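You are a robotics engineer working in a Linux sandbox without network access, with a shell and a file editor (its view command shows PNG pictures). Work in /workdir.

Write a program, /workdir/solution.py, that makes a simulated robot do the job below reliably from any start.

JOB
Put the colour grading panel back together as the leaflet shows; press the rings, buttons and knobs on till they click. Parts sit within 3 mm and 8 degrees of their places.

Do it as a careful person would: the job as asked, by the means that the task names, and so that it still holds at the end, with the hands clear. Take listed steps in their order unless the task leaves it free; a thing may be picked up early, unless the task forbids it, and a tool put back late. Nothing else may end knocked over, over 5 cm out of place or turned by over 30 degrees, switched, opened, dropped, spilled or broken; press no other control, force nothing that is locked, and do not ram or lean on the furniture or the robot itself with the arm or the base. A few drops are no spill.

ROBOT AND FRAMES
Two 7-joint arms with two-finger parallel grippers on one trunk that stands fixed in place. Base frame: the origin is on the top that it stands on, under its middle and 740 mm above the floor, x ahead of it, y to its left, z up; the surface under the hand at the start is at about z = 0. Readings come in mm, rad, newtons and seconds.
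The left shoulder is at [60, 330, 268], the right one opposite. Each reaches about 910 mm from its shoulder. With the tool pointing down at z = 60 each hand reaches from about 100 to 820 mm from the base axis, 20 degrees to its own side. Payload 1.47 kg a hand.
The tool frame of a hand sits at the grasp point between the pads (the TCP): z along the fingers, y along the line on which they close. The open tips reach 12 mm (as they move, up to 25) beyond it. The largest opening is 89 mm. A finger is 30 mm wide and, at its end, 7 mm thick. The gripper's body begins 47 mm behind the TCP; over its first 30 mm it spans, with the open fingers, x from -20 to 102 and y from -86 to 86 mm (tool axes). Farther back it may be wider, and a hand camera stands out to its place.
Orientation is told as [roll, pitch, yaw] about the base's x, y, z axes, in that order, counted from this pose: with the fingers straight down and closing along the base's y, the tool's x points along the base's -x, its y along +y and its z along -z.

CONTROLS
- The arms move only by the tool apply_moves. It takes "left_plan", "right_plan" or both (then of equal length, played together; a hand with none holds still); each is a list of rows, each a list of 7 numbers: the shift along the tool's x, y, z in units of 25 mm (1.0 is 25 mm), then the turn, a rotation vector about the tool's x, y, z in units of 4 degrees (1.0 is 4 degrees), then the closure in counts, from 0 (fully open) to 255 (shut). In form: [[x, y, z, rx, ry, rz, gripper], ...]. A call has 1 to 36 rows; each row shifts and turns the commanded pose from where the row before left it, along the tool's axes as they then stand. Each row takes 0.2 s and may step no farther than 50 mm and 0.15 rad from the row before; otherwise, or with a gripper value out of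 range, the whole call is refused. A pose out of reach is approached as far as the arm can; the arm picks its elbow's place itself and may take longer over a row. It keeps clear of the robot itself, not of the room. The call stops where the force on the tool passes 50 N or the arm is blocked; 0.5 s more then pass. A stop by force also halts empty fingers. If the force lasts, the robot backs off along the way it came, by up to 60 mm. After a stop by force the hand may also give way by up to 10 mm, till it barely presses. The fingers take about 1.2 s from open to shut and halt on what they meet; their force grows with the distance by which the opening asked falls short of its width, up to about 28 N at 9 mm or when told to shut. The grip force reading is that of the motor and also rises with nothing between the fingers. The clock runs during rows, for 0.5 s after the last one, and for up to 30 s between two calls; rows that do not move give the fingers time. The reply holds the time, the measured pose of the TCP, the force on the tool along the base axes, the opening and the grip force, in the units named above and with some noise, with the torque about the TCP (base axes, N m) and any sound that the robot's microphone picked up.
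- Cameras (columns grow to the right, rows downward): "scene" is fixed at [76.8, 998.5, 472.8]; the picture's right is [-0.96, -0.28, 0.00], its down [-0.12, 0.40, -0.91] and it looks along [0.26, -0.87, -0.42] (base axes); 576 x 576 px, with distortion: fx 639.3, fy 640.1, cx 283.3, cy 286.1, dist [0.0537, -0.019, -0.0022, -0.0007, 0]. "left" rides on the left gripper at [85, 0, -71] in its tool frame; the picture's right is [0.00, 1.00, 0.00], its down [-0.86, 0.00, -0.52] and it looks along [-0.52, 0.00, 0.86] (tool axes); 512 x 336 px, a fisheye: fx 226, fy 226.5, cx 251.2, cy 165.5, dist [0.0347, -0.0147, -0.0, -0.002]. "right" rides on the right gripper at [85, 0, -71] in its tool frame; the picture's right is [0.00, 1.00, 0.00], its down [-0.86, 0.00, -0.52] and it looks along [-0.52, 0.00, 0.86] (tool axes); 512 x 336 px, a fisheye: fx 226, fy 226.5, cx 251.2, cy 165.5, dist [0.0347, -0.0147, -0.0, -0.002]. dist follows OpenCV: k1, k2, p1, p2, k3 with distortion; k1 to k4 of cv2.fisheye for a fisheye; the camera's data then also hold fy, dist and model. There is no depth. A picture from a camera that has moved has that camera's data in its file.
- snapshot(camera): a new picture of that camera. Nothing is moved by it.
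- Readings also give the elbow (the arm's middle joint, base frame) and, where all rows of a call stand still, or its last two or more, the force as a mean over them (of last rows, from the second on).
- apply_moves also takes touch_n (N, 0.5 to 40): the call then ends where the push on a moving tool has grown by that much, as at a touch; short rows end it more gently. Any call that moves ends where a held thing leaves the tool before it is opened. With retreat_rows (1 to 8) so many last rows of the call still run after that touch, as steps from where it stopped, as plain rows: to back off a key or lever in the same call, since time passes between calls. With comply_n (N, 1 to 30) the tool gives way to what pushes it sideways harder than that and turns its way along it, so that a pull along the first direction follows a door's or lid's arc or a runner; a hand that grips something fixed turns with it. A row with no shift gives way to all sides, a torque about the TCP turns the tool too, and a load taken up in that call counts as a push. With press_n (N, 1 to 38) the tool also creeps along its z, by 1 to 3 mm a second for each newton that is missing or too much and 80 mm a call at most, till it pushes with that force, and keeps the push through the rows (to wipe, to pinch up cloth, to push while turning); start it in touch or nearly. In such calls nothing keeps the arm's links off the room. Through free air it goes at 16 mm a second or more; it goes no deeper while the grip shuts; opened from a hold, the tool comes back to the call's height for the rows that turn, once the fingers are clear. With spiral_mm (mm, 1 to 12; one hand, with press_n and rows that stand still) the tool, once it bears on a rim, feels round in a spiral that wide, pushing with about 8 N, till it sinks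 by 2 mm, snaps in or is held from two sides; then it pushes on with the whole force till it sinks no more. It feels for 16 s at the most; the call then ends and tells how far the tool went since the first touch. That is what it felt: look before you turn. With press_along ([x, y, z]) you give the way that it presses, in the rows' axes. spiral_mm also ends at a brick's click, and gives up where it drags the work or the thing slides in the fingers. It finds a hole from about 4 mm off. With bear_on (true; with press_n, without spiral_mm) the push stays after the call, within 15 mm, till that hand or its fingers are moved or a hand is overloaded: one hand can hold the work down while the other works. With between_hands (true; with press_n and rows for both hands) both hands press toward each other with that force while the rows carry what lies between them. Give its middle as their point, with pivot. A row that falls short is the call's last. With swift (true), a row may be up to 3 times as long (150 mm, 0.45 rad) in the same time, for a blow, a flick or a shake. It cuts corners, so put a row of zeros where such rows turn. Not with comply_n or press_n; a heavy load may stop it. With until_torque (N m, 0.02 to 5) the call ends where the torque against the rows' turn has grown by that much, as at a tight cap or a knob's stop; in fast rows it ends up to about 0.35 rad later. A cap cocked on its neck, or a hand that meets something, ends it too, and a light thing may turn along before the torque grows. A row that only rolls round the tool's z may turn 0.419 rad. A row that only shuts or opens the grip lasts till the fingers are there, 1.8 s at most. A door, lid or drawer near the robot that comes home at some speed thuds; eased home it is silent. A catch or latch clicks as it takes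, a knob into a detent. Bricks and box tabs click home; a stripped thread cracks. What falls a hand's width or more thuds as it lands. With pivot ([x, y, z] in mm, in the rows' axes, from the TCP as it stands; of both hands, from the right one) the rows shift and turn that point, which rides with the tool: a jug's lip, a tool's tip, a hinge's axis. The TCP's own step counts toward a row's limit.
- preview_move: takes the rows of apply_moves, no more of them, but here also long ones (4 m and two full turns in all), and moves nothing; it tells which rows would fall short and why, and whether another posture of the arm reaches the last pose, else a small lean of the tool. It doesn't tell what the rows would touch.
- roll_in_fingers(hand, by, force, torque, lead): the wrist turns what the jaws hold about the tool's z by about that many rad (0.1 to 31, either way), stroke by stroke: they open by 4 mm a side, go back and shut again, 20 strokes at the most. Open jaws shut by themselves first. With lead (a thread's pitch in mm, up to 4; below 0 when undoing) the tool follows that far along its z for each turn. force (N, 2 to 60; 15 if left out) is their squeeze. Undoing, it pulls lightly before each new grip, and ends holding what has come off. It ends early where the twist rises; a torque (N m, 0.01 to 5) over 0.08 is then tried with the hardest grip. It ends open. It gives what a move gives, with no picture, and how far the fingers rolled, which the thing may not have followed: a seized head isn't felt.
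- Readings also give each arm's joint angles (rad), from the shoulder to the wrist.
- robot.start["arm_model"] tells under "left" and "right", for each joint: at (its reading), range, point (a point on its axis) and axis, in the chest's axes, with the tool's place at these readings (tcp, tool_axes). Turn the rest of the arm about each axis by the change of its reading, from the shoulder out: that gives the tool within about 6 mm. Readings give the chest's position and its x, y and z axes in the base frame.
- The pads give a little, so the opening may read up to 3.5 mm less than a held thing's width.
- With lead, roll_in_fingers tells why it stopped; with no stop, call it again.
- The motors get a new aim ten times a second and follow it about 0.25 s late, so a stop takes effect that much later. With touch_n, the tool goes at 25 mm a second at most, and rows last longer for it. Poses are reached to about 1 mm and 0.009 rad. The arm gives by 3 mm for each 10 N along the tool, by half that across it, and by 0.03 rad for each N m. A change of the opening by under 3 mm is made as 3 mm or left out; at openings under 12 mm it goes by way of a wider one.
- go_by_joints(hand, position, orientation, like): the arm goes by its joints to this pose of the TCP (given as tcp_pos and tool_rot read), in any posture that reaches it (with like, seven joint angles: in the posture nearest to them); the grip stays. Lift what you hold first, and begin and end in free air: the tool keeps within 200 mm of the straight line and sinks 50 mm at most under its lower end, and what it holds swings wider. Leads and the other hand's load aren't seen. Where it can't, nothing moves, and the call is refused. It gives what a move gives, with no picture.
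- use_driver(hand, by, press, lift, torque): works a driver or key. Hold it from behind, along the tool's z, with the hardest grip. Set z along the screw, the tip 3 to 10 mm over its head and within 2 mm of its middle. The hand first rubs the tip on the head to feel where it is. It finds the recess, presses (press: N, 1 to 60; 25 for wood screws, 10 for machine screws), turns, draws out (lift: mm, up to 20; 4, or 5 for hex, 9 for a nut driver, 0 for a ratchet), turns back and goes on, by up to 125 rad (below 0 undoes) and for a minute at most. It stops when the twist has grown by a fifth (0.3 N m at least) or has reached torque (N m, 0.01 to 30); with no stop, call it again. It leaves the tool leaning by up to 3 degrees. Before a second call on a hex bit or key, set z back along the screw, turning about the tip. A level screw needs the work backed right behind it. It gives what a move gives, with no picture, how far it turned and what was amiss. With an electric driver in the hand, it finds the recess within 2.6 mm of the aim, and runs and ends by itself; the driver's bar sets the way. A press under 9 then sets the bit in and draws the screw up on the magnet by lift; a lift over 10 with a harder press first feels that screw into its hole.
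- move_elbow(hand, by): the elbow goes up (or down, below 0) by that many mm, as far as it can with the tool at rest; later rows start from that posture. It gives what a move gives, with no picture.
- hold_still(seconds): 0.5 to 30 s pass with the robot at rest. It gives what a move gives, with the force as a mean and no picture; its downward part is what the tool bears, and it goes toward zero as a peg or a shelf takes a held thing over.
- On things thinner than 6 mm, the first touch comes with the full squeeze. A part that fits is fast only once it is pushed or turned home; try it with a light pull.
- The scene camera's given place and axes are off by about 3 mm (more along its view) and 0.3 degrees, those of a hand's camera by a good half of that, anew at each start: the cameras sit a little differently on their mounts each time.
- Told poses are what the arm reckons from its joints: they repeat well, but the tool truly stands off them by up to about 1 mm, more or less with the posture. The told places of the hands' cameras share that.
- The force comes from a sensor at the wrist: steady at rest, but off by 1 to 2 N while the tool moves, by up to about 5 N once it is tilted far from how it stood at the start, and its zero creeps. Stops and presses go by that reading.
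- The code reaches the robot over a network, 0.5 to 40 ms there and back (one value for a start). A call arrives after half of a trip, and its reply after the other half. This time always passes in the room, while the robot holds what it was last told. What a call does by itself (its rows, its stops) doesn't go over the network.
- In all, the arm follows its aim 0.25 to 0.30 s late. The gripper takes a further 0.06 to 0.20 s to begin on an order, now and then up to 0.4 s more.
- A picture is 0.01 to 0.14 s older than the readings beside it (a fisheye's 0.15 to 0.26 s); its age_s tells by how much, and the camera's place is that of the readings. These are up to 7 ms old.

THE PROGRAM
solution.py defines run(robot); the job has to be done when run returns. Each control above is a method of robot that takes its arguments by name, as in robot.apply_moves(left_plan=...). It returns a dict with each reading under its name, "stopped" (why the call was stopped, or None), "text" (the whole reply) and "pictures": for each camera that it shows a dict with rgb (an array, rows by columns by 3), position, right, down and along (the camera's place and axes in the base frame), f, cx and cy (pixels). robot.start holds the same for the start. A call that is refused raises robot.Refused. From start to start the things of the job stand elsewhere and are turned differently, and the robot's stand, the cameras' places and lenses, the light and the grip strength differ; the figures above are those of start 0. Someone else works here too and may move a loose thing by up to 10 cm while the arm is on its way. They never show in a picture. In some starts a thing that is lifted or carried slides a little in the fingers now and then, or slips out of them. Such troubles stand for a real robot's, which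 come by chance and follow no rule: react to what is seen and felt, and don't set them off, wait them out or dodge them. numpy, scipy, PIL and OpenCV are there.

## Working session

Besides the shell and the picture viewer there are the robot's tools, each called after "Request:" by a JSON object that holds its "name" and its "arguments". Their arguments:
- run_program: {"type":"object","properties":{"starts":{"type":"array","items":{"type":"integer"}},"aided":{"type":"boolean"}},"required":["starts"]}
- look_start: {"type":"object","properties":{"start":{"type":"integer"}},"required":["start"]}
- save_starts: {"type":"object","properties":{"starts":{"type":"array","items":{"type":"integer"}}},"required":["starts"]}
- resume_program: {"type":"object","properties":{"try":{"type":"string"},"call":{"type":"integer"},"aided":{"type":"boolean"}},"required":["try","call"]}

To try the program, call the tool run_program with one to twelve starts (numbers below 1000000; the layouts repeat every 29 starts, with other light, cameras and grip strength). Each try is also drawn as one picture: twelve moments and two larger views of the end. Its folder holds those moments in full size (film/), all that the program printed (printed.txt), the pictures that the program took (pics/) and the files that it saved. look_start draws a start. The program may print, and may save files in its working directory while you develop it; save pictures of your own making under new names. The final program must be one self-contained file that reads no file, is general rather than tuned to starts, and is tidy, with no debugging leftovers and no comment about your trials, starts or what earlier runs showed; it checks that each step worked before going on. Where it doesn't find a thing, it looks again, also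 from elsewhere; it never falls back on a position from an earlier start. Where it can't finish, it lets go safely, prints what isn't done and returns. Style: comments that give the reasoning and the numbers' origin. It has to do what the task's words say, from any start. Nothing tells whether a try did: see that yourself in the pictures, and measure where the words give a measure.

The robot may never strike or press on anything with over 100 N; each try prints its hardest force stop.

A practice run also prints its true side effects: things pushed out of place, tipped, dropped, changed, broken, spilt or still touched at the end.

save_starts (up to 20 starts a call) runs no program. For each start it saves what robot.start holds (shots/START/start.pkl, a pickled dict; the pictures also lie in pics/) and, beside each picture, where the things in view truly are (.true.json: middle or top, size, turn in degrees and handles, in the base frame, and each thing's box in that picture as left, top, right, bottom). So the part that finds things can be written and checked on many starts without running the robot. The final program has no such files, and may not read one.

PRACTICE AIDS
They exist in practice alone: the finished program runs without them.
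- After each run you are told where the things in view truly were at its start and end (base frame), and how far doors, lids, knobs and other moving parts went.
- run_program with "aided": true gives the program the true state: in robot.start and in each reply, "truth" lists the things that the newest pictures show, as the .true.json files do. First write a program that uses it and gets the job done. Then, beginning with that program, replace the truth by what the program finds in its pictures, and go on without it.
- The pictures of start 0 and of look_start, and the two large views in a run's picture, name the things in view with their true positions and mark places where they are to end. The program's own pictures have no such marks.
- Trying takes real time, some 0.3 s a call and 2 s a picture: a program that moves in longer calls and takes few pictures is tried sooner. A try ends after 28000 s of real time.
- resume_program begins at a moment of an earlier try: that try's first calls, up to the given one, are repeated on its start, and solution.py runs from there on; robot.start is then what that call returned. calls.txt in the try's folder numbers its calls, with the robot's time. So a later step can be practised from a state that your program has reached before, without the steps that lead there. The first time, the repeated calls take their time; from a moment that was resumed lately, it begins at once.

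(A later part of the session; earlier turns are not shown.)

```bash
cd /workdir && cat src/g_job.py
```

```text
# ---------------------------------------------------------------- the job
SHAPES = {"ball": "ball", "ring": "ring", "button": "small", "knob": "small"}
# Where the TCP stands for the survey, 200 mm up with the camera ahead of it: each view takes in
# about 300 by 400 mm well, and they overlap.
SURVEY = {"left": [(235, 480), (455, 480), (455, 240), (235, 240)],
          "right": [(235, -240), (235, -480), (455, -480), (455, -240), (455, 0), (235, 0)]}


class Job:
    def __init__(self, robot):
        self.robot = robot
        self.left, self.right = self.hands = Hand(robot, "left"), Hand(robot, "right")
        self.seats = [Seat(kind, colour, uv) for kind in KIT for colour, uv in zip(KIT[kind], SEATS[kind])]
        self.room = None
        self.blanks = []       # spots that turned out to be no part

    # ------------------------------------------------------------ getting about
    def other(self, hand):
        return self.left if hand is self.right else self.right

    def park(self, hand):
        """Out to its own side and up, where it is in nobody's way."""
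        if hand.parked:
            return
        rest, upright = hand.facing_out(260, 520, 260), hand.facing_out(440, 600, 300)
        raised = hand.aim.shifted(UP * max(200 - hand.aim.point[2], 0))
        hand.want_opening(OPEN)
        hand.move([raised] + hand.sweep(raised, rest), exact=False)
        askew = norm(hand.pose.point - rest.point) > 20 or max(np.abs(hand.joints[2:5:2])) > 0.3
        if askew and not hand.unwind(rest):
            # The shoulder has flipped over. It can turn back only where the upper arm stands upright.
            hand.move(hand.sweep(hand.aim, upright), exact=False)
            hand.unwind(upright)
            hand.move(hand.sweep(hand.aim, rest), exact=False)
        hand.parked = True

    def go(self, hand, options, opening=None, stages=lambda pose: [pose]):
        """Moves to the first of the options that the arm can reach, and returns it. stages(option)
        gives the pose to go to now, and those that have to be in reach after it."""
        self.park(self.other(hand))
        if hand.wound_up():
            self.park(hand)
        opening = (lambda option: hand.opening) if opening is None else opening
        barred = []
        for option in options:
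            goal, *later = stages(option)
            if any(norm(goal.point - pose.point) < 20 and np.trace(goal.axes.T @ pose.axes) > 2.99 for pose in barred):
                continue
            route = self.room.route(hand, goal, opening(option))
            if route and hand.can_follow(route + later):
                hand.want_opening(opening(option))
                hand.move(route)
                return option
            barred.append(goal)
            if len(barred) == 50:
                break
        raise NoWay(hand)

    def view_of(self, hand, target, offset=np.zeros(3), height=95.0):
        self.go(hand, viewpoints(hand, self.room, target, offset, height), lambda pose: OPEN)
        return hand.look()

    # ------------------------------------------------------------ the survey
    def sweep_table(self, hand, places, height=200.0):
        self.park(self.other(hand))
        hand.want_opening(OPEN)
        views = []
        for place in places:
            raised = hand.aim.shifted(UP * max(height - hand.aim.point[2], 0))
            hand.move([raised] + hand.sweep(raised, Pose(at_height(place, height), attitude(np.pi))), exact=False)
            views.append(hand.look())
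        return views

    def calibrate(self, hand, survey):
        """Fits the hand's camera mount to the panel's labels, seen with the hand turned both ways."""
        middle, views = self.room.panel.place((0, 0)), []
        for twist in (1.2, -1.2):
            poses = [Pose(at_height(middle - axes[:, 0] * 40, 130.0), axes) for axes in
                     (attitude(hand.outward(Pose(middle, DOWN)) + twist * share) for share in (1, 0.6, 0.2))]
            self.go(hand, poses)
            views.append(hand.look())
        panel, agreed = settle_panel(self.room.panel, views + survey, (4, 2), camera=hand.camera)
        if agreed < 8:
            raise Trouble("the panel's labels don't agree with its place")
        self.room.panel = panel

    def read_plan(self):
        """Takes the colour of each seat from the leaflet's picture "from above"."""
        leaflet = self.room.leaflet
        for (back, height), hand in itertools.product(((90, 150.0), (130, 120.0)), (self.right, self.left)):
            with contextlib.suppress(Trouble):
                views = [self.view_of(hand, leaflet.place(leaflet.PLAN + (aside, 0)), -level(leaflet.yaw) * back, height)
                         for aside in (45, -45)]
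                if plan := read_leaflet(views, find_leaflet(views, self.room.mat) or leaflet):
                    for seat, colour in zip(self.seats, itertools.chain(*plan.values())):
                        seat.colour = colour
                    return
        raise Trouble("the leaflet's colours can't be made out")

    def survey(self, height):
        """Finds the mat, the panel, the leaflet and the parts, and tunes both cameras."""
        views = {hand: self.sweep_table(hand, SURVEY[hand.name], height) for hand in self.hands}
        for hand in self.hands:
            hand.camera.balance(views[hand])
        every = views[self.left] + views[self.right]
        mat, panel = find_mat(every), find_panel(every)
        leaflet = mat and find_leaflet(every, mat)
        if not (leaflet and panel):
            raise Trouble("the mat, the panel or the leaflet is not to be found")
        self.room = Room(mat, panel, leaflet, self.seats)
        self.calibrate(self.right, views[self.right])
        self.read_plan()
        self.calibrate(self.left, views[self.left])
        self.room.mat = fit_mat_edges(mat, every, 8)
        self.note_parts(every)
        # A ball may lie on its stand; a stand without its ball shows as a round spot that is no part.
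        self.room.stands = [part.middle for part in self.room.loose if part.kind == "ball" and
                            self.room.mat.outside(part.middle) < -20] + find_stands(every, self.room)

    def note_parts(self, views, on_panel=False):
        """Replaces what is known of the loose parts by what these views show, where they show it well."""
        room = self.room
        spots = round_spots(views, room, False)
        if on_panel:
            # Round a ball, a ring shows by its brightness better than by its outline.
            spots += [(0.5, "ring", seat.part(room.panel).middle) for seat in room.empty_seats("ring", "silver")
                      if self.shows(seat, views)] + round_spots(views, room, True)
        found = find_parts(spots, views, room)
        if on_panel and sum(part.kind == "ring" for part in found) < len(room.empty_seats("ring", "silver")):
            found = find_parts(spots + spots_by_panel(room.panel), views, room)
        sunk = self.balls_in_wells(views) if on_panel else []
        found = sunk + [part for part in found if not any(overlap(part, ball) for ball in sunk) and (
            part.promise > 0.6 or all(norm((part.middle - blank)[:2]) > 10 for blank in self.blanks))]
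        kept = [old for old in room.loose
                if not any(view.steepness(old.middle) > 0.85 for view in best_views(views, old.middle, 1))
                and not any(overlap(old, part) and part.promise > min(old.promise, 0.6) for part in found)]
        room.loose = kept + [part for part in found if not any(overlap(old, part) for old in kept)]

    def balls_in_wells(self, views):
        """Balls that have fallen into a well. Their outline is hidden there, so their colour has to
        tell; white, which is told by brightness alone, is tried last."""
        wells = sorted((s for s in self.seats if s.kind == "ball" and not s.filled), key=lambda s: s.colour not in HUES)
        balls = []
        for well in wells:
            shown = (seat for seat in (Seat("ball", s.colour, well.uv) for s in wells) if self.shows(seat, views))
            if seat := next(shown, None):
                balls.append(seat.part(self.room.panel))
                balls[-1].promise = 1.5
        return balls

    # ------------------------------------------------------------ finding a part again
    def look_over(self, point):
        hand = min(self.hands, key=lambda hand: hand.radius(point))
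        with contextlib.suppress(Trouble):
            self.note_parts([self.view_of(hand, at_height(point, MAT_TOP), height=150.0)], on_panel=True)

    def accounted_for(self, seat):
        """Whether a clear enough loose part is known for every empty seat like this one."""
        known = sum((part.kind, part.colour) == (seat.kind, seat.colour) and part.promise > 0.47 for part in self.room.loose)
        return known >= len(self.room.empty_seats(seat.kind, seat.colour))

    def hunt(self, seat, place):
        """Looks for a part where it went missing, then all round: it may be 100 mm off, or have rolled."""
        for offset in [np.zeros(3)] + [level(a) * 110 for a in np.arange(4) * np.pi / 2]:
            self.look_over(place + offset)
            if self.accounted_for(seat):
                return

    def searches(self, seat):
        """Ever wider searches of the whole table; yields after each."""
        hands = self.hands if SIZE[seat.kind][0] > 20 else self.hands[::-1]
        for hand in hands:
            self.note_parts(self.sweep_table(hand, SURVEY[hand.name]), on_panel=True)
            yield True
        self.blanks.clear()
        for hand, x, y in itertools.product(hands, (130, 330, 530, -10), (90, 270, 450, 630)):
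            self.look_over(np.array([x, y * hand.side, 0.0]))
            yield True

    def candidates(self, seat):
        """The loose things that may be this seat's part, the likeliest first."""
        def rating(part):
            if (part.kind, part.colour) == (seat.kind, seat.colour):
                # One that has dropped onto the panel is in the way of the others.
                in_the_way = part.promise > 0.6 and self.room.panel.outside(part.middle) < 0
                return part.promise + 0.3 * part.examined + in_the_way
            pale = part.colour in ("white", "silver")
            alike = (seat.kind, seat.colour) in kinds_for(SHAPES[part.kind], "pale" if pale else part.colour)
            return 0.5 * min(part.promise, 0.7) - 0.3 * part.share if alike and not part.examined else -1

        return sorted((part for part in self.room.loose if rating(part) > 0), key=rating, reverse=True)

    # ------------------------------------------------------------ picking
    def replace(self, old, new):
        self.room.loose = [part for part in self.room.loose if part is not old and not (new and overlap(part, new))]
        if new:
            new.promise, new.examined = max(old.promise, 0.45 + new.share), True
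            self.room.loose.append(new)
        return new

    def give_up_on(self, part):
        self.blanks.append(part.middle)
        self.replace(part, None)

    def side_offset(self, hand, part, count):
        """From where to take the next look at a part: at a lying one along its axis, first from the
        end that the mat's rim leaves free; at others from changing sides."""
        toward = at_height(unit(part.axes[:2, 2]), 0.0) if 0.2 < part.tilt() < 2.9 else level(count * 2.1)
        toward = toward * (-1) ** (count - 1)
        if abs(part.axes[2, 2]) >= 0.6:
            return toward * 70

        def openness(way):
            free = self.room.height(part.middle + 20 * way) < part.middle[2] - 4
            return (free * min(abs(self.room.mat.outside(part.middle + 20 * way)), 9)
                    + min(hand.radius(part.middle + 130 * way), 300) / 50)

        return max((toward, -toward), key=openness) * 130 * (-1) ** (count - 1)

    def examine(self, hand, part):
        """Looks at a part from close by until its kind and pose are clear. None if it isn't there."""
        room, views, fit, offset = self.room, [], None, np.zeros(3)
        for count in range(1, 5):
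            guess = fit if fit and fit.share > 0.1 else part
            views.append(self.view_of(hand, guess.middle, offset))
            fit = identify(SHAPES[part.kind], guess.middle, 9 if count > 1 else 12, views, room)
            if fit is None or fit.share < least_share(fit, room) - 0.08 * (count == 1):
                fit = None
                break
            # One view will do for a part that stands clearly upright on the mat or the table.
            plain = fit.share > 0.2 and fit.tilt() < 0.02 and fit.lead > 5 and room.panel.outside(fit.middle) > 0
            if turn_top_out(fit) and (plain or count > 2 or (count == 2 and fit.share > 0.1)):
                break
            offset = self.side_offset(hand, fit, count)
        if fit is None or any(overlap(fit, seated) for seated in room.seated() if seated.kind == fit.kind):
            self.give_up_on(part)
            if part.promise > 0.55:
                raise Missing(part, part.middle, "is no longer where it was")
            return None
        self.replace(part, fit)
        # What was only seen from afar beside it may be nothing, and must then not bar a grasp.
        for other in room.loose:
            near = best_views(views, other.middle, 2)
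            if near and not other.examined and norm(other.middle - fit.middle) < 60:
                again = identify(SHAPES[other.kind], other.middle, 6, near, room)
                other.doubtful = again is None or again.share < least_share(again, room) or overlap(again, fit)
        return fit

    def reaches(self, hand, seat):
        return 215 < hand.radius(self.room.panel.place(seat.uv)) < 680

    def hand_for(self, part, seat, shunned):
        """The hand that takes a part: if it can, one that also reaches the seat. shunned is the hand
        that last found no way."""
        def cost(hand):
            reach = hand.radius(part.middle)
            awkward = (reach > 640 or self.other(hand).radius(part.middle) < 230
                       or (part.middle[0] < 150 and part.middle[1] * hand.side < 0))
            return (reach + 60 * hand.parked + 1000 * (not self.reaches(hand, seat)) + 2000 * awkward
                    + 4000 * (hand is shunned) + 8000 * (reach > 730))

        return min(self.hands, key=cost)

    def pick(self, hand, part, seat, failed):
        """Takes the examined part and lifts it. Returns the grasp."""
        def choices():
            return grasps(hand, self.room, part, self.reaches(hand, seat), failed)

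        for _ in range(4):
            grasp = self.go(hand, choices(), lambda g: g.opening, lambda g: [g.pose.back(HOVER), g.pose])
            # The way here may have left the elbow elsewhere than its preview had it.
            if not hand.can_follow([grasp.pose]):
                continue
            # From here the part is seen closest, and a last time before the fingers come down on it.
< truncated lines 275-298 >
...oint - goal.point)
        if short > 6:
            raise Trouble("the fingers didn't get down beside the part")
        if short > 1.5:
            # The pads are beside the part all the same, and can take it to a better place.
            hand.move([hand.aim.back(0.5)], exact=False)
        hand.set_opening(0)
        if hand.opening < 4:
            self.give_up_on(part)
            raise Missing(part, part.middle, "wasn't between the fingers")
        if not 2 * SIZE[part.kind][1] - 3 < hand.opening < grasp.width + 3:
            raise Trouble(f"the fingers closed to {hand.opening:.1f} mm, not on the {part.kind}")
        grasp.direct &= short < 1.5 and hand.opening > grasp.width - 3
        failed.pop()
        # The fingers centre the part and square it up.
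        held = hand.aim.holds(part)
        held.middle[1] = 0.0
        if held.kind != "ball":
            square = np.abs(held.axes[1]).argmax() if held.kind == "button" or abs(held.axes[1, 2]) > 0.7 else None
            borne = unit(held.axes[1] * [1, 1, 0]) if square is None else np.eye(3)[square] * np.sign(held.axes[1, square])
            held.axes = turn(swing(held.axes @ borne, np.array([0, 1.0, 0]))) @ held.axes
        hand.held = held
        self.room.loose.remove(part)
        lifted = hand.aim.back(8).shifted(UP * 12)
        if self.room.panel.outside(part.middle) > 0:
            hand.move([lifted], exact=False)
        elif hand.feel(lifted, 6, 2):
            self.room.loose.append(self.let_go(hand))
            raise Trouble(f"the {part.colour} {part.kind} is fast on the panel")
        return grasp

    def pick_from_well(self, hand, ball):
        """The collar keeps the tips 10 mm above a sunk ball's middle, where it is 39 mm wide and
        slopes by 27 degrees: the rubber pads still hold it there."""
        well = Seat("ball", ball.colour, self.room.panel.local(ball.middle))
        pose = self.go(hand, seatings(hand, self.room, well), lambda pose: 54, lambda pose: [pose.shifted(UP * 50), pose])
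        self.sight_panel(hand, hand.look())
        ball = well.part(self.room.panel)
        hand.feel(Pose(at_height(ball.middle, POSTS["ring"][1] + 1.5 + tip_reach(39)), pose.axes))
        hand.set_opening(0)
        if hand.opening < 30:
            raise Missing(ball, ball.middle, "wasn't between the fingers")
        hand.held = hand.aim.holds(ball)
        hand.move([hand.aim.shifted(UP * 35)], exact=False)

    def let_go(self, hand, gap=12):
        """Opens the fingers a little and lifts them clear. Returns the part as it was held."""
        part, hand.held = hand.pose.carries(hand.held), None
        hand.set_opening(hand.opening + gap)
        hand.move([hand.aim.shifted(UP * 28)], exact=False)
        return part

    def set_down(self, hand, seat):
        """Sets the held part down on a free spot of the mat, upright if it can, to take it anew."""
        taker = hand if self.reaches(hand, seat) else self.other(hand)
        spots = free_spots(hand, self.room, taker, self.room.panel.place(seat.uv))
        pose = self.go(hand, spots, stages=lambda pose: [pose.shifted(UP * 20), pose])
        hand.feel(pose.shifted(-UP * 0.5), 3.5, 1.5)
        part = self.let_go(hand, 14)
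        part.middle[2], part.promise = MAT_TOP + SIZE[part.kind][1], 1.5
        self.room.loose.append(part)

    # ------------------------------------------------------------ seating
    def sight_panel(self, hand, view):
        """Corrects the panel's place by the labels in this view, which also takes out the error
        that the arm has in this posture. False if they don't fit."""
        cover = self.room.seated() + ([hand.pose.carries(hand.held)] if hand.held else [])
        for slacks in ((2.5, 1.5), (10, 2)):
            panel, agreed = settle_panel(self.room.panel, [view], slacks, cover)
            if agreed >= 2:
                self.room.panel = panel
                return True
        return False

    def find_panel_again(self, hand):
        """From straight above its middle, and if it has been moved far, from all round."""
        middle = self.room.panel.place((0, 20))
        if self.sight_panel(hand, self.view_of(hand, middle, height=120.0)):
            return
        places = [(x, np.clip(middle[1] + y, *sorted((-150 * hand.side, 480 * hand.side))))
                  for x, y in ((270, -100), (440, -100), (440, 100), (270, 100))]
        panel = find_panel(self.sweep_table(hand, places, 170.0))
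        if not panel:
            raise Trouble("the panel is not to be found")
        self.room.panel = panel

    def insert(self, hand, seat):
        """Carries the held part to its seat and puts it on. False if it has to be taken anew."""
        kind = seat.kind
        # How far above home the part is when it can first touch; for a ball, when the tips are
        # 1.5 mm over the collar.
        first_touch = (POSTS["ring"][1] + 1.5 + GRIP_DEPTH[kind] if kind == "ball"
                       else POSTS[kind][1] + SIZE[kind][1]) - SEATED[kind]
        for last_try in (False, True):
            pose = self.go(hand, seatings(hand, self.room, seat),
                           stages=lambda pose: [pose.shifted(UP * (first_touch + 18)), pose])
            view = hand.look()
            if self.sight_panel(hand, view) or last_try:
                break
            self.find_panel_again(hand)
        if has_slid(hand.held, view):
            return False
        axes = pose.axes
        if kind == "button":
            yaw = yaw_and_lean(axes)[0]
            axes = attitude(yaw + wrap(4 * (self.room.panel.yaw - yaw)) / 4)
        home = Pose(seat.part(self.room.panel).middle - axes @ hand.held.middle, axes)

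        def above():
            return hand.pose.point[2] - home.point[2]

        hand.move([home.shifted(UP * (first_touch + 16))])
        hand.clicked = False
        if hand.feel(home.shifted(UP * (first_touch if kind == "ball" else -3)), 5, 1.5) and above() > first_touch + 5:
            raise Missing(seat, home.point, "meets something on its seat")
        if not hand.clicked and (kind in ("button", "knob") or (kind == "ring" and above() > 3)):
            # A ring slides in the fingers before it clicks, so it is only worked onto its collar.
            hand.work_in(12 if kind == "ring" else 20)
            if not hand.clicked and above() > first_touch / 2 + 0.7:
                hand.move([hand.aim.shifted(UP * 25)], exact=False)
                return False
        place = hand.pose.carries(hand.held).middle
        self.let_go(hand)
        seat.clicked = kind != "ball" and (hand.clicked or self.press_home(hand, seat, place))
        seat.filled = self.shows(seat, [hand.look()]) if kind == "ball" else seat.clicked
        if not seat.filled:
            raise Missing(seat, place, "isn't home")
        return True

    def press_home(self, hand, seat, place):
        """Presses on the top of a part that is on its seat but hasn't clicked: on a ring with a
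        finger on each side of the ball, else with the fingers shut."""
        opening = 41 if seat.kind == "ring" else 0
        axes = attitude(yaw_and_lean(hand.aim.axes)[0])
        top = Pose(at_height(place, SEATED[seat.kind] + 1.5 + SIZE[seat.kind][1] + tip_reach(opening)), axes)
        hand.move([top.shifted(UP * 16)])
        hand.set_opening(opening)
        hand.clicked = False
        for newtons in (25, 33):
            if not hand.clicked:
                hand.move([top.shifted(UP * 3)])
                hand.press(newtons)
                hand.move([hand.aim.shifted(UP * 15)], exact=False)
        return hand.clicked

    def shows(self, seat, views):
        """Whether the views show this seat's colour where its part's top should be. White and
        silver have to be clearly brighter than the panel round them."""
        part = seat.part(self.room.panel)
        top = part.middle + UP * SIZE[seat.kind][1] * (0.8 if seat.kind == "ball" else 1)
        radii = {"ball": (4, 9), "ring": (23, 25)}.get(seat.kind, (6, 7))
        for view in best_views(views, top, 2):
            colours = samples_round(top, radii, [view])
            panel = samples_round(self.room.panel.place(np.array(seat.uv) * 0.8), (25, 35), [view])
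            if len(colours) < 24 or not len(panel):
                continue
            if seat.colour in HUES:
                if colour_at(top, radii, [view], [seat.colour]) == seat.colour:
                    return True
            elif np.percentile(colours, 35) > 1.35 * np.percentile(panel, 30):
                return True
        return False

    def put_aside(self, hand):
        """The last resort for a held part: straight down onto whatever is below the parked hand."""
        with contextlib.suppress(Trouble):
            self.park(hand)
        height = self.room.height(hand.aim.point)
        hand.move([Pose(at_height(hand.aim.point, height + 75), hand.aim.axes)], exact=False)
        hand.feel(Pose(at_height(hand.aim.point, height + 15), hand.aim.axes), 4, 2)
        part = self.let_go(hand, 14)
        part.promise = 1.5
        self.room.loose.append(part)

    def recover(self, hand, seat):
        """After a mishap: gets the hand clear, with nothing in it, and into its usual posture."""
        with contextlib.suppress(Trouble):
            if hand.pose.point[2] < 110:
                hand.set_opening(hand.opening + 12 if hand.opening > 4 else 0)
                hand.move([hand.aim.back(25)], exact=False)
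        for step in (lambda: self.set_down(hand, seat), lambda: self.park(hand), lambda: self.set_down(hand, seat),
                     lambda: self.put_aside(hand)):
            with contextlib.suppress(Trouble, self.robot.Refused):
                if hand.held:
                    step()
        with contextlib.suppress(Trouble, self.robot.Refused):
            self.park(hand)

    def attempt(self, seat, part, failed, shunned):
        """One try with this loose part; it may end with the part set down for a better grasp."""
        hand = self.hand_for(part, seat, shunned)
        if part.kind == "ball" and part.middle[2] == SEATED["ball"]:
            self.replace(part, None)
            if norm(part.middle - seat.part(self.room.panel).middle) < 20:
                seat.filled = True
                return
            self.pick_from_well(hand, part)
            if not (self.reaches(hand, seat) and self.insert(hand, seat)):
                self.set_down(hand, seat)
            return
        part = self.examine(hand, part)
        if not part or (part.kind, part.colour) != (seat.kind, seat.colour):
            return
        for other in self.room.empty_seats(seat.kind, seat.colour):
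            if norm(part.middle - other.part(self.room.panel).middle) < 4 and part.tilt() < 0.15:
                # It is on a seat already, and may only need the press.
                self.go(hand, seatings(hand, self.room, other), stages=lambda pose: [pose.shifted(UP * 40), pose])
                other.filled = other.clicked = self.press_home(hand, other, part.middle) or other.clicked
                if other.filled:
                    self.replace(part, None)
                    return
        if not (self.pick(hand, part, seat, failed).direct and self.insert(hand, seat)):
            self.set_down(hand, seat)

    def fill(self, seat):
        """Gets this seat's part onto it, whatever it takes on the way."""
        failed, searches, shunned, troubles = [], self.searches(seat), None, 0
        for _ in range(40):
            try:
                while not self.candidates(seat):
                    if not next(searches, False):
                        return
                self.attempt(seat, self.candidates(seat)[0], failed, shunned)
                shunned = None
            except (Trouble, self.robot.Refused) as trouble:
                print(f"{seat.colour} {seat.kind}: {trouble}")
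                troubles += 1
                if isinstance(trouble, NoWay):
                    shunned = trouble.hand
                for hand in self.hands:
                    if not hand.parked:
                        self.recover(hand, seat)
                if any(hand.held for hand in self.hands):
                    raise
                if isinstance(trouble, Missing):
                    self.hunt(seat, trouble.place)
            if seat.filled or troubles > 8:
                return

    def inspect(self):
        """Looks over the panel; a seat that doesn't show its part from straight above counts as empty again."""
        def view(point):
            hand = min(self.hands, key=lambda hand: hand.radius(point) + 200 * hand.parked)
            view = self.view_of(hand, point, height=130.0)
            self.sight_panel(hand, view)
            return view

        views = [view(self.room.panel.place((u, 10))) for u in (-85, 85)]
        for seat in self.seats:
            locked_in = seat.kind == "ball" and all(s.filled for s in self.seats if s.uv == seat.uv)
            if seat.filled and not locked_in and not self.shows(seat, views):
                seat.filled = self.shows(seat, [view(self.room.panel.place(seat.uv))])

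    def assemble(self):
        try:
            self.survey(200.0)
        except (Trouble, self.robot.Refused) as trouble:
            print(f"Looking again from higher up: {trouble}")
            self.survey(240.0)
        for step, kind in enumerate(KIT):
            # A second round takes up what has failed or come off before the next step begins.
            for _ in range(2):
                for seat in self.to_do(list(KIT)[:step + 1]):
                    self.fill(seat)
                with contextlib.suppress(Trouble):
                    self.inspect()
                if not any(self.to_do([kind])):
                    break

    def to_do(self, kinds):
        """Yields the empty seats of these kinds. Each kind begins at the end far from where its parts lie,
        so that nothing is carried over a part. A ring would lock its ball out, so it waits for it."""
        for kind in kinds:
            source = np.mean([part.middle for part in self.room.loose if part.kind == kind] or [np.zeros(3)], 0)
            for seat in sorted(self.seats, key=lambda seat: -norm(self.room.panel.place(seat.uv) - source)):
                waits = any(s.kind == "ball" and s.uv == seat.uv and not s.filled for s in self.seats if s is not seat)
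                if seat.kind == kind and not seat.filled and not waits:
                    yield seat


def run(robot):
    job = Job(robot)
    try:
        job.assemble()
    except (Trouble, robot.Refused) as trouble:
        print("Stopped:", trouble)
    for hand in job.hands:
        with contextlib.suppress(Trouble, robot.Refused):
            job.park(hand)
    missing = [f"{seat.colour} {seat.kind}" for seat in job.seats if not seat.filled]
    print("Not done: " + ", ".join(missing) if missing else "The panel is put together.")
```

```bash
cd /workdir && cat src/e_hand.py src/f_plan.py
```

```text
# ---------------------------------------------------------------- moving a hand
OPEN = 89.0


class Trouble(Exception):
    """A step didn't work out; the job looks again and tries anew."""


class NoWay(Trouble):
    """An arm can't get to any of the poses that would do."""

    def __init__(self, hand):
        super().__init__(f"the {hand.name} hand finds no way there")
        self.hand = hand


class Missing(Trouble):
    """A part isn't where it should be; it was last seen at place."""

    def __init__(self, part, place, how):
        super().__init__(f"the {part.colour} {part.kind} {how}")
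        self.place = place


class Hand:
    def __init__(self, robot, name):
        self.robot, self.name, self.base = robot, name, BASES[name]
        self.side = np.sign(self.base[1])
        self.camera = Camera()
        self.closure = 0
        self.held = None       # the part between the fingers, in the tool's frame
        self.parked = False
        self.clicked = False   # a click was heard since this was last cleared
        self.read(robot.start)
        # Rows count from the commanded pose, which is never told, so it is tracked here.
        self.aim = self.pose

    def read(self, reply):
        axes = Rotation.from_euler("xyz", reply[self.name + "_tool_rot"]).as_matrix() @ DOWN
        self.pose = Pose(np.array(reply[self.name + "_tcp_pos"], float), axes)
        self.opening = float(reply[self.name + "_grip_width"])
        self.joints = reply[self.name + "_joint angles"]
        self.clicked |= any(sound in reply.get("text", "").partition("heard:")[2] for sound in ("snap", "click"))

    def radius(self, point):
        return norm(point[..., :2] - self.base)

    def outward(self, pose):
        """The yaw at which the camera is on the side away from the arm's base."""
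        return heading(pose.back(WRIST).point[:2] - self.base) + np.pi

    def twist(self, pose):
        """How far the last joint is turned from its middle in this pose, about."""
        return wrap(yaw_and_lean(pose.axes)[0] - self.outward(pose))

    def strain(self, pose):
        """A cost for poses near the arm's limits, None beyond them. The wrist comes no nearer to the
        base's axis than 185 to 250 mm, by its height, and stays 195 to 725 mm from the shoulder (210 with
        the elbow turned inward); the last joint turns 3.05 rad either way. The preview has the last word."""
        wrist = pose.back(WRIST).point
        near, far, twist = self.radius(wrist), norm(wrist - at_height(self.base, 268.0)), abs(self.twist(pose))
        near -= np.clip(0.7 * (290 - wrist[2]), 0, 50)
        if near < 180 or far > 705:
            return None
        return (max(230 - near, 0) / 15 + max(205 - near, 0) / 4 + max(215 - far, 0) + max(far - 660, 0) / 30
                + 2 * max(twist - 1.7, 0) + 10 * max(twist - 2.6, 0))

    def wound_up(self):
        """Rows let the elbow drift sideways and the wrist flip over, till a joint meets its end.
        In the usual posture the arm lies in one upright plane, with joints 3 and 5 near 0."""
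        return abs(self.joints[2]) > 1.0 or abs(self.joints[4]) > 1.7

    def facing_out(self, x, y, z):
        """The pose at this place on the hand's own side, pointing down, with the last joint in its middle."""
        point = np.array([x, y * self.side, z], float)
        return Pose(point, attitude(self.outward(Pose(point, DOWN))))

    def unwind(self, pose):
        """Goes by the joints to a pose high over the table, into the usual posture. False if it can't."""
        usual = [-self.side * heading(pose.point[:2] - self.base), -0.5, 0, 2.3, 0, 1.3, self.side * self.twist(pose)]
        try:
            self.robot.go_by_joints(hand=self.name, position=pose.point.tolist(), like=[float(a) for a in usual],
                                    orientation=[0.0, 0.0, float(yaw_and_lean(pose.axes)[0])])
        except self.robot.Refused:
            return False
        self.play(self.still())
        return True

    def turning(self, pose):
        """How far the last joint has to turn to get to this pose."""
        return abs(self.twist(pose) - self.side * self.joints[6])

    def sweep(self, start, end):
        """Poses from start to end. The last joint turns the way that keeps it off its ends, and
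        the wrist goes round the arm's base instead of across it."""
        (yaw0, lean0), (yaw1, lean1) = yaw_and_lean(start.axes), yaw_and_lean(end.axes)
        felt = self.outward(start) + self.side * self.joints[6]
        yaw0 = felt + wrap(yaw0 - felt)
        yaw1 = self.outward(start) + wrap(self.outward(end) - self.outward(start)) + self.twist(end)
        near0, near1 = (self.radius(pose.back(WRIST).point) for pose in (start, end))
        count = int(max(norm(end.point - start.point) / 42, (abs(yaw1 - yaw0) + norm(lean1 - lean0)) / 0.145)) + 1
        poses = []
        for t in np.arange(1, count + 1) / count:
            pose = Pose(start.point + (end.point - start.point) * t,
                        attitude(yaw0 + (yaw1 - yaw0) * t, lean0 + (lean1 - lean0) * t))
            spoke = pose.back(WRIST).point[:2] - self.base
            lack = min(235, near0 + (near1 - near0) * t) - norm(spoke)
            poses.append(pose.shifted(at_height(unit(spoke) * max(lack, 0), 0.0)))
        return poses

    def rows(self, poses, stride):
        """Rows through these poses, none longer than stride mm (None: one row to each pose)."""
        rows, last = [], self.aim
        for pose in poses:
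            shift, spin = pose.point - last.point, rotvec(last.axes.T @ pose.axes)
            count = int(max(norm(shift) / stride, norm(spin) / 0.149)) + 1 if stride else 1
            for i in range(count):
                step = shift @ last.axes @ turn(spin * i / count)
                rows.append([*map(float, np.r_[step / 25, np.degrees(spin) / 4] / count), self.closure])
            last = pose
        return rows

    def still(self, count=1):
        return [[0.0] * 6 + [self.closure]] * count

    def can_follow(self, poses):
        thinned = poses[::-(len(poses) // 36 + 1)][::-1]
        try:
            reply = self.robot.preview_move(**{self.name + "_plan": self.rows(thinned, None)})
        except self.robot.Refused:
            return False
        return "short" not in reply["text"]

    def play(self, rows, **options):
        """One call. Unless told otherwise, the commanded pose is then taken to be the measured one."""
        self.parked = False
        reply = self.robot.apply_moves(**{self.name + "_plan": rows}, **options)
        self.read(reply)
        if self.held and "left the tool" in str(reply["stopped"]):
            # Empty fingers need 1.2 s to shut.
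            self.read(self.robot.apply_moves(**{self.name + "_plan": self.still(6)}))
        self.aim = self.pose
        if self.held and self.opening < 4:
            part, self.held = self.held, None
            raise Missing(part, self.pose.point, "has slipped out of the fingers")
        return reply

    def arrive(self, goal):
        """Readings scatter by 0.3 mm round the commanded pose: the mean of both is the best guess."""
        miss, spin = self.pose.point - goal.point, rotvec(goal.axes.T @ self.pose.axes)
        if norm(miss) < 1.2 and norm(spin) < 0.015:
            self.aim = Pose(goal.point + miss / 2, goal.axes @ turn(spin / 2))
        return norm(miss) < 4 and norm(spin) < 0.05

    def move(self, poses, exact=True):
        """Through free air. The still row at the end lets the arm and the camera catch up."""
        # A part that slips out keeps its speed, and a ball rolls on: 75 mm/s for it, 140 for others.
        stride = 45 if not self.held else 15 if self.held.kind == "ball" else 28
        rows = self.rows(poses, stride) + self.still()
        for first in range(0, len(rows), 36):
            stopped = self.play(rows[first:first + 36])["stopped"]
            if stopped and not self.held and "left the tool" in stopped:
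                # Empty fingers have only come off what they touched.
                return self.move(poses[np.argmin([norm(p.point - self.pose.point) for p in poses]):], exact)
            if stopped:
                raise Trouble(f"the {self.name} hand was stopped: {stopped}")
        if not self.arrive(poses[-1]) and exact:
            raise Trouble(f"the {self.name} hand fell short of its goal")

    def feel(self, goal, newtons=4.5, stride=4.0):
        """Creeps to the goal; True if it touched something or fell short. The force reading is off by
        up to 2 N while the tool moves, so a touch counts from twice that."""
        stride = max(stride, norm(goal.point - self.aim.point) / 35)
        return bool(self.play(self.rows([goal], stride), touch_n=newtons)["stopped"]) or not self.arrive(goal)

    def work_in(self, newtons):
        """Feels round in a spiral for the way in and pushes the held part down."""
        self.play(self.still(2), press_n=newtons, spiral_mm=4)

    def press(self, newtons):
        """Pushes down until this force is reached. Arm and fingers give by 0.3 to 0.6 mm a newton
        and a stop comes 0.25 s late, so at 1 mm a row the force overshoots by 4 N at the most.
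        The last row takes the load off at once."""
        rows = [[0.0, 0.0, mm / 25, 0.0, 0.0, 0.0, self.closure] for mm in [1] * int(0.6 * newtons + 6) + [-8]]
        self.play(rows, touch_n=newtons, retreat_rows=1)

    def want_opening(self, mm):
        """The fingers go there with the next move. A count closes them by 0.352 mm."""
        if not self.held:
            self.closure = int(np.clip(round((89.3 - mm) / 0.352), 0, 255))

    def set_opening(self, mm):
        aim = self.aim
        self.want_opening(mm)
        self.play(self.still())
        self.arrive(aim)

    def look(self):
        picture = self.robot.snapshot(camera=self.name)["pictures"][self.name]
        return View(picture, self.pose.point, self.pose.axes, self.opening, self.camera)


# ---------------------------------------------------------------- planning
HOVER = 45.0      # how far before a grasp the hand stops to look
# The tool can pitch 62 degrees with its camera on the high side before its cable box meets the
# mat, and 25 the other way before the camera does.
PITCHES = np.radians([-25.0, 62.0])


@dataclass
class Seat:
    kind: str
    colour: str
    uv: tuple
    filled: bool = False
    clicked: bool = False      # its part was heard to click home

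    def part(self, panel):
        """The part as it sits here, clicked home."""
        return Part(self.kind, self.colour, at_height(panel.place(self.uv), SEATED[self.kind]), panel.axes())


class Room(Ground):
    """The ground and all that stands on it."""

    def __init__(self, mat, panel, leaflet, seats):
        super().__init__(mat, panel, leaflet)
        self.seats = seats
        self.loose = []        # parts, and spots that may be parts
        self.stands = []       # where the balls' low brass stands are, or may be

    def seated(self):
        return [seat.part(self.panel) for seat in self.seats if seat.filled]

    def empty_seats(self, kind, colour):
        return [seat for seat in self.seats if (seat.kind, seat.colour) == (kind, colour) and not seat.filled]

    def cover(self, on_panel):
        return super().cover(on_panel) + [hull_points(part) for part in self.seated() if on_panel]

    def legible(self, pose):
        """How many labels the hand's camera sees from this pose: those between the fingers and the
        picture's top edge that no seated part hides."""
        outline = box_points([-1, -1], [1, 1], (0.4, 2)) * (LABELS[:, None, 2:] + 2.5)
        points = self.panel.place(LABELS[:, None, :2] + outline)
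        x, y, _ = np.moveaxis((points - pose.point) @ pose.axes, -1, 0)
        clear = (x > 10) & (x < 105) & (np.abs(y) < 120)
        rays = pose.place(CAMERA) - points
        for part, height in itertools.product(self.seated(), (6, 12, 17)):
            clear &= part.distance(points + rays * height / rays[..., 2:]) > 0.5
        return clear.all(1).sum()

    def posts(self):
        """Upright cylinders (place, radius, top): the arms' feet, the trunk, and the bare seats."""
        posts = [(base, *shape) for base in BASES.values() for shape in ((65, 16), (54, 330))]
        posts += [(np.zeros(2), 54, 600), (np.array([55.0, 0]), 42, 115)]
        posts += [(point[:2], 17, MAT_TOP + 5) for point in self.stands]
        return posts + [(self.panel.place(seat.uv)[:2], *POSTS[seat.kind]) for seat in self.seats if seat.kind in POSTS]

    def clearance(self, points, without=None):
        """The least distance from these points to anything, less how far its place may be off."""
        gaps = [points[:, 2], self.mat.distance(points) - 0.5, self.panel.distance(points) - 1,
                -self.leaflet.inside(points) - 3]
        low, high = points.min(0) - 60, points.max(0) + 60
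        for place, radius, top in self.posts():
            if (low[:2] - radius < place).all() and (place < high[:2] + radius).all() and low[2] < top:
                gaps.append(beyond(np.stack([norm(points[:, :2] - place) - radius, points[:, 2] - top], -1)) - 1)
        gaps += [part.distance(points) - 2 for part in self.loose + self.seated()
                 if part is not without and not part.doubtful and (low < part.middle).all() and (part.middle < high).all()]
        return np.min(gaps)

    def round_the_bumps(self, hand, poses):
        """This way, bent sideways. A ball that slips out over a flat top stays near; one that falls on
        another ball or on a collar is shot off, perhaps off the table."""
        bumps = np.array([part.middle for part in self.loose if part.kind == "ball"]
                         + list(self.panel.place(SEATS["ball"])))[:, :2]
        aside = unit(np.cross(UP, poses[-1].point - poses[0].point))
        bow = np.sin(np.pi * np.arange(1, len(poses) + 1) / len(poses))

        def bent(mm):
            return [pose.shifted(aside * mm * share) for pose, share in zip(poses, bow)]

        def risk(mm):
            if mm and any(hand.strain(pose) is None or hand.strain(pose) > 4 for pose in bent(mm)):
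                return np.inf
            return abs(mm) / 400 + sum(np.exp(-(norm(bumps - pose.point[:2]) / 45) ** 4).sum() for pose in bent(mm))

        return bent(min(range(-100, 101, 20), key=risk))

    def route(self, hand, goal, opening):
        """A way from where the hand is: straight up, across at the lowest height that clears
        everything by 15 mm, and straight down. None if there is no such way."""
        shape = np.vstack([gripper_points(round(w)) for w in (opening, hand.opening)]
                          + ([hull_points(hand.held)] if hand.held else []))
        start = hand.aim
        across = hand.sweep(start, goal)
        if len(across) == 1 and norm((goal.point - start.point)[:2]) < 5:
            return across
        for floor in range(70, 270, 15):
            ends = [pose.shifted(UP * max(floor - pose.place(shape)[:, 2].min(), 0)) for pose in (start, goal)]
            across = hand.sweep(*ends)
            if hand.held and hand.held.kind == "ball":
                across = self.round_the_bumps(hand, across)
            # Where an end itself is tight, as beside an arm's base, rising doesn't help.
            wanted = min([15] + [self.clearance(pose.shifted(UP * 60).place(shape)) - 4 for pose in ends])
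            if all(self.clearance(pose.place(shape)) > wanted for pose in [ends[0]] + across):
                return ([ends[0]] if ends[0].point[2] > start.point[2] else []) + across + (
                    [goal] if ends[1].point[2] > goal.point[2] else [])
        return None


def cheapest(options, surcharge):
    """Yields the options, given as (cost, item), by rising cost. surcharge(item) adds to a cost, or
    rules the item out with None; it is slow, so it is asked only for those that come up."""
    heap = [(cost, i, False) for i, (cost, _) in enumerate(options)]
    heapq.heapify(heap)
    while heap:
        cost, i, final = heapq.heappop(heap)
        if final:
            yield options[i][1]
        elif (extra := surcharge(options[i][1])) is not None:
            heapq.heappush(heap, (cost + extra, i, True))


def tightness(gap, caution=1):
    """The cost of passing this close to something."""
    return None if gap < 0.5 else 9 * caution * np.exp(-gap / (1.5 * caution))


def viewpoints(hand, room, target, offset, height):
    """Poses from which the camera sees the target from about offset beside straight above it."""
    outward = at_height(unit(target[:2] - hand.base), 0.0)
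    yaw_now = yaw_and_lean(hand.aim.axes)[0]
    options = []
    for shift, turned, lean in itertools.product((0, -40, 25, 50, 80, 120, 160), range(12), (0, 0.25)):
        axes = attitude(yaw_now + turned * np.pi / 6, np.cross(UP, outward) * lean)
        pose = Pose(at_height(target + offset + outward * shift - axes @ CAMERA, height + 50 * lean), axes)
        # The camera sees from straight down to 52 degrees toward the fingers, which stand in
        # the way at the sides from 28 degrees on.
        x, y, z = (target - pose.place(CAMERA)) @ axes
        ahead, aside = np.degrees(np.arctan2([-x, abs(y)], z))
        strain = hand.strain(pose)
        if strain is not None and -1 < ahead < 50 and aside < (42 if ahead < 22 else 10):
            options.append((strain + abs(shift) / 25 + 0.7 * hand.turning(pose) + 2 * lean, pose))
    return cheapest(options, lambda pose: tightness(room.clearance(pose.place(gripper_points(OPEN))) - 6))


@dataclass
class Grasp:
    pose: Pose
    width: float       # of the part, between the pads
    opening: float     # of the fingers on the way in
    direct: bool       # the part then sits in the fingers as it has to for its seat


def pinches(part, hand):
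    """The ways to pinch a part: the closing direction, the width, where the pads bear (points from
    the part's middle, all in the base frame), and whether they meet it askew, on its edges."""
    wide, high = SIZE[part.kind]
    x, y, z = part.axes.T
    spread = np.array(list(itertools.product(np.linspace(-0.8, 0.8, 5), repeat=2)))
    if part.kind == "button":
        faces = [(x, y * wide, z * high), (y, x * wide, z * high), (z, x * wide, y * wide)]
    else:
        faces = [(z, x * wide * 0.8, y * wide * 0.8)] if part.kind == "knob" else []
        # A round part is borne along a line, a ball at a point; the pad has to reach 2.5 mm past them.
        first = unit(np.cross(z, UP)) if abs(z[2]) < 0.999 else level(yaw_and_lean(hand.aim.axes)[0] + np.pi / 2)
        for angle in np.arange(12) * np.pi / 12:
            across = turn(z * angle) @ first
            faces.append((across, np.cross(z, across) * 3, z * (3 if part.kind == "ball" else high)))
    faces = [face for face in faces if abs(face[0][2]) < 0.55]
    # Beside an arm's base the hand may not get square to any face. The pads hold edges too.
    edges = [(across, np.cross(UP, across) * high, UP * high) for across in map(level, np.arange(12) * np.pi / 12)
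             if wide < 20 and all(abs(across @ face[0]) < 0.99 for face in faces)]
    return [(across * sign, 2 * reach_along(part.kind, part.axes, across), spread @ sides, i >= len(faces))
            for i, (across, *sides) in enumerate(faces + edges) for sign in (1, -1)]


def setting_down(held):
    """How to pitch the tool to set a held part down as near upright as may be. Returns the pitch,
    the angle by which the part then has to tip over by itself, and how many more grasps it needs
    before it stands upright."""
    top = held.axes[:, 2]
    if held.kind == "ball":
        return 0.0, 0.0, 0
    if abs(top[1]) > 0.7:
        # Held by its top and bottom, it stays on its side; a button has to come down on a face.
        side = held.axes[:, 0]
        return (wrap(4 * np.arctan2(side[0], -side[2])) / 4 * (held.kind == "button")).clip(*PITCHES), 0.0, 1
    upright = np.arctan2(top[0], -top[2])
    if held.kind == "ring":
        # Tilted, it holds the tool high enough to pitch far both ways; it falls back from up to 77 degrees.
        pitch = np.clip(upright, -PITCHES[1], PITCHES[1])
        return (pitch, abs(upright - pitch), 0) if abs(upright - pitch) < 1.1 else (0.0, 0.0, 3)
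    # Upright, a knob or a button falls back from up to 50 degrees; on its side, a button from 32.
    for wanted, most, more in ((upright, 0.62, 0), (wrap(upright - np.pi / 2), 0.42, 1), (wrap(upright + np.pi / 2), 0.42, 1)):
        pitch = np.clip(wanted, *PITCHES)
        if abs(wanted - pitch) < most:
            return pitch, abs(wanted - pitch), more
    return 0.0, 0.0, 3


def pitched(yaw, pitch):
    return attitude(yaw) @ turn([0, pitch, 0])


def lowest(points, axes):
    """How far below the TCP the lowest of these points (tool frame) is."""
    return -(points @ axes[2]).min()


def grasps(hand, room, part, reaches_seat, failed):
    """The ways for this hand to take a part, the best first. failed holds grasps not to repeat."""
    options = []
    standing = part.tilt() < 0.02
    for across, width, bearing, askew in pinches(part, hand):
        down = unit(-UP + across * across[2])
        for pitch in np.radians([0, -10, 10, -20, 20, -27, 30, 40, 50, 60]):
            along = turn(across * pitch) @ down
            axes = np.column_stack([np.cross(across, along), across, along])
            centred = Pose(part.middle - along * tip_reach(width), axes)
            strain = hand.strain(centred)
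            if strain is None:
                continue
            held = centred.holds(part)
            down_pitch, tipping, more = setting_down(held)
            down_axes = pitched(0, down_pitch)
            cost = (strain + 0.5 * hand.turning(centred) + 3 * np.arccos(min(-along[2], 1)) + 7 * askew
                    + 6 * sum(np.trace(axes.T @ grasp.pose.axes) > 2.9 for grasp in failed))
            on_pad = bearing @ axes
            # depth: how far the tips reach past the part's middle. shift: of that middle, across the pads.
            for depth, shift in itertools.product((-2.0, 0.5, GRIP_DEPTH[part.kind], 5.0, 7.0), (0, -5, 5, -9, 9, -11.5, 11.5)):
                share = np.mean((np.abs(on_pad[:, 0] + shift) < 14) & (on_pad[:, 2] < depth - 0.5))
                if share < (0.99 if part.kind == "ball" else 0.4):
                    continue
                direct = (reaches_seat and depth == GRIP_DEPTH[part.kind] and abs(shift) < 6
                          and (part.kind == "ball" or (standing and pitch == 0 and not askew)))
                price = cost + 3 * (1 - share) + abs(shift) / 9
                if not direct:
                    # The fall that is left when the pads' corners are down at the mat.
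                    fall = lowest(np.array([[x - shift, 0, depth] for x in (-15, 15)]), down_axes) + 1.5
                    fall -= reach_along(part.kind, held.axes, down_axes[2])
                    price += 12 * (1 + more) + 5 * tipping + 0.7 * max(fall, 0) + abs(down_pitch)
                pose = centred.shifted(along * depth - axes[:, 0] * shift)
                options += [(price + extra, Grasp(pose, width, width + gap, direct)) for gap, extra in ((13, 0), (7, 2))]

    def surcharge(grasp):
        # The tips swing forward as they close.
        shape = np.vstack([gripper_points(round(w)) for w in (grasp.opening, grasp.width)])
        return tightness(min(room.clearance(grasp.pose.place(shape), part),
                             room.clearance(grasp.pose.back(HOVER).place(shape), part)), 1 + len(failed))

    return cheapest(options, surcharge)


def free_spots(hand, room, taker, goal):
    """Poses in which the hand sets what it holds down on the mat, with room all round and within easy
    reach of taker, on the way to goal. The best come first."""
    pitch = setting_down(hand.held)[0]
    shape = np.vstack([gripper_points(round(hand.opening + gap)) for gap in (0, 14)])
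    size = SIZE[hand.held.kind][0]
    options = []
    for uv in box_points(size + 25 - MAT_HALF, MAT_HALF - size - 25, 22):
        spot = room.mat.place(uv)
        free = min([room.panel.outside(spot)] + [norm((p.middle - spot)[:2]) - SIZE[p.kind][0] for p in room.loose]
                   + [norm((point - spot)[:2]) - 5 for point in room.stands]) - size
        if free < 22 or not all(240 < h.radius(spot) < 640 for h in (hand, taker)):
            continue
        cost = max(55 - free, 0) / 8 + (norm(spot - hand.pose.point) + norm(spot - goal)) / 300
        for yaw in np.arange(12) * np.pi / 6:
            axes = pitched(yaw, pitch)
            height = max(lowest(hull_points(hand.held), axes), lowest(shape, axes) + 1.5)
            pose = Pose(at_height(spot - axes @ hand.held.middle, MAT_TOP + height), axes)
            strain = hand.strain(pose)
            if strain is not None:
                options.append((cost + strain + 0.7 * hand.turning(pose), pose))
    return cheapest(options, lambda pose: tightness(room.clearance(pose.shifted(UP * 6).place(shape))))


def seatings(hand, room, seat):
    """Poses in which the held part is home on its seat, the best first: those with the camera over
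    the panel's labels."""
    goal = seat.part(room.panel)
    middle = hand.held.middle if hand.held else UP * 20
    yaw_now = yaw_and_lean(hand.aim.axes)[0]
    yaws = room.panel.yaw + np.arange(4) * np.pi / 2 if seat.kind == "button" else yaw_now + np.arange(18) * np.pi / 9
    options = []
    for axes in map(attitude, yaws):
        pose = Pose(goal.middle - axes @ middle, axes)
        strain = hand.strain(pose)
        if strain is not None:
            options.append((strain + 0.5 * hand.turning(pose) + 12 / (1 + room.legible(pose.shifted(UP * 28))), pose))
    return cheapest(options, lambda pose: tightness(-room.leaflet.inside(pose.place(BODY)).max() - 6))
```

```bash
cd /workdir && sed -n 270,305p src/g_job.py; for s in 49 51 53 68; do echo "=== $s"; cat runs/024_start$s/printed.txt | head -12; ls runs/024_start$s; done
```

```text
            grasp = self.go(hand, choices(), lambda g: g.opening, lambda g: [g.pose.back(HOVER), g.pose])
            # The way here may have left the elbow elsewhere than its preview had it.
            if not hand.can_follow([grasp.pose]):
                continue
            # From here the part is seen closest, and a last time before the fingers come down on it.
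            view = hand.look()
            now = fit_part(part.kind, part.colour, part.middle, 6, [view], self.room)
            # In the gripper's shadow a pale part hardly shows; an empty spot gives less than -0.1.
            if now.share < min(part.share - 0.3, -0.08):
                self.replace(part, None)
                raise Missing(part, part.middle, "is no longer where it was")
            # One view tells only what is across its line of sight.
            joint = fit_part(part.kind, part.colour, part.middle, 4, [view] + part.views, self.room)
            if norm(np.cross(now.middle - joint.middle, unit(view.eye - part.middle))) > 2.5 and now.share > 0.15:
                self.replace(part, now)
                raise Trouble(f"the {part.colour} {part.kind} has moved")
            now = joint
            turn_top_out(now)
            same = not differ(part.kind, (part.middle, part.axes), (now.middle, now.axes))
            shift, part = now.middle - part.middle, self.replace(part, now)
            if same:
                break
        else:
            raise Trouble(f"no grasp of the {part.colour} {part.kind} bears a second look")
        goal = grasp.pose.shifted(shift)
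        failed.append(grasp)
        if norm(shift) > 1:
            hand.move([goal.back(HOVER - 10)])
        short = hand.feel(goal) * norm(hand.pose.point - goal.point)
        if short > 6:
            raise Trouble("the fingers didn't get down beside the part")
        if short > 1.5:
            # The pads are beside the part all the same, and can take it to a better place.
            hand.move([hand.aim.back(0.5)], exact=False)
        hand.set_opening(0)
        if hand.opening < 4:
=== 49
orange ball: the orange ball has slipped out of the fingers
white ball: the white ball has slipped out of the fingers
teal ball: the teal ball has slipped out of the fingers
Traceback (most recent call last):
  File "solution.py", line 2323, in run
    try: (globals().get('experiment') or _run0)(_Robot(robot))
         ~~~~~~~~~~~~~~~~~~~~~~~~~~~~~~~~~~~~~~^^^^^^^^^^^^^^^
  File "solution.py", line 2227, in run
    job.assemble()
    ~~~~~~~~~~~~^^
  File "solution.py", line 2207, in assemble
    self.fill(seat)
calls.txt
film
film.png
log.pkl
log.txt
pics
printed.txt
solution.py
=== 51
orange ball: the orange ball has slipped out of the fingers
white ball: the white ball has slipped out of the fingers
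teal ball: the teal ball has slipped out of the fingers
Traceback (most recent call last):
  File "solution.py", line 2323, in run
    try: (globals().get('experiment') or _run0)(_Robot(robot))
         ~~~~~~~~~~~~~~~~~~~~~~~~~~~~~~~~~~~~~~^^^^^^^^^^^^^^^
  File "solution.py", line 2227, in run
    job.assemble()
    ~~~~~~~~~~~~^^
  File "solution.py", line 2207, in assemble
    self.fill(seat)
calls.txt
film
film.png
log.pkl
log.txt
pics
printed.txt
solution.py
=== 53
orange ball: the orange ball has slipped out of the fingers
white ball: the white ball wasn't between the fingers
white ball: the white ball has slipped out of the fingers
teal ball: the teal ball has slipped out of the fingers
Traceback (most recent call last):
  File "solution.py", line 2323, in run
    try: (globals().get('experiment') or _run0)(_Robot(robot))
         ~~~~~~~~~~~~~~~~~~~~~~~~~~~~~~~~~~~~~~^^^^^^^^^^^^^^^
  File "solution.py", line 2227, in run
    job.assemble()
    ~~~~~~~~~~~~^^
  File "solution.py", line 2207, in assemble
calls.txt
film
film.png
log.pkl
log.txt
pics
printed.txt
solution.py
=== 68
teal ball: the teal ball has slipped out of the fingers
white ball: the white ball has slipped out of the fingers
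orange ball: the orange ball has slipped out of the fingers
Traceback (most recent call last):
  File "solution.py", line 2323, in run
    try: (globals().get('experiment') or _run0)(_Robot(robot))
         ~~~~~~~~~~~~~~~~~~~~~~~~~~~~~~~~~~~~~~^^^^^^^^^^^^^^^
  File "solution.py", line 2227, in run
    job.assemble()
    ~~~~~~~~~~~~^^
  File "solution.py", line 2207, in assemble
    self.fill(seat)
calls.txt
film
film.png
log.pkl
log.txt
pics
printed.txt
solution.py
```

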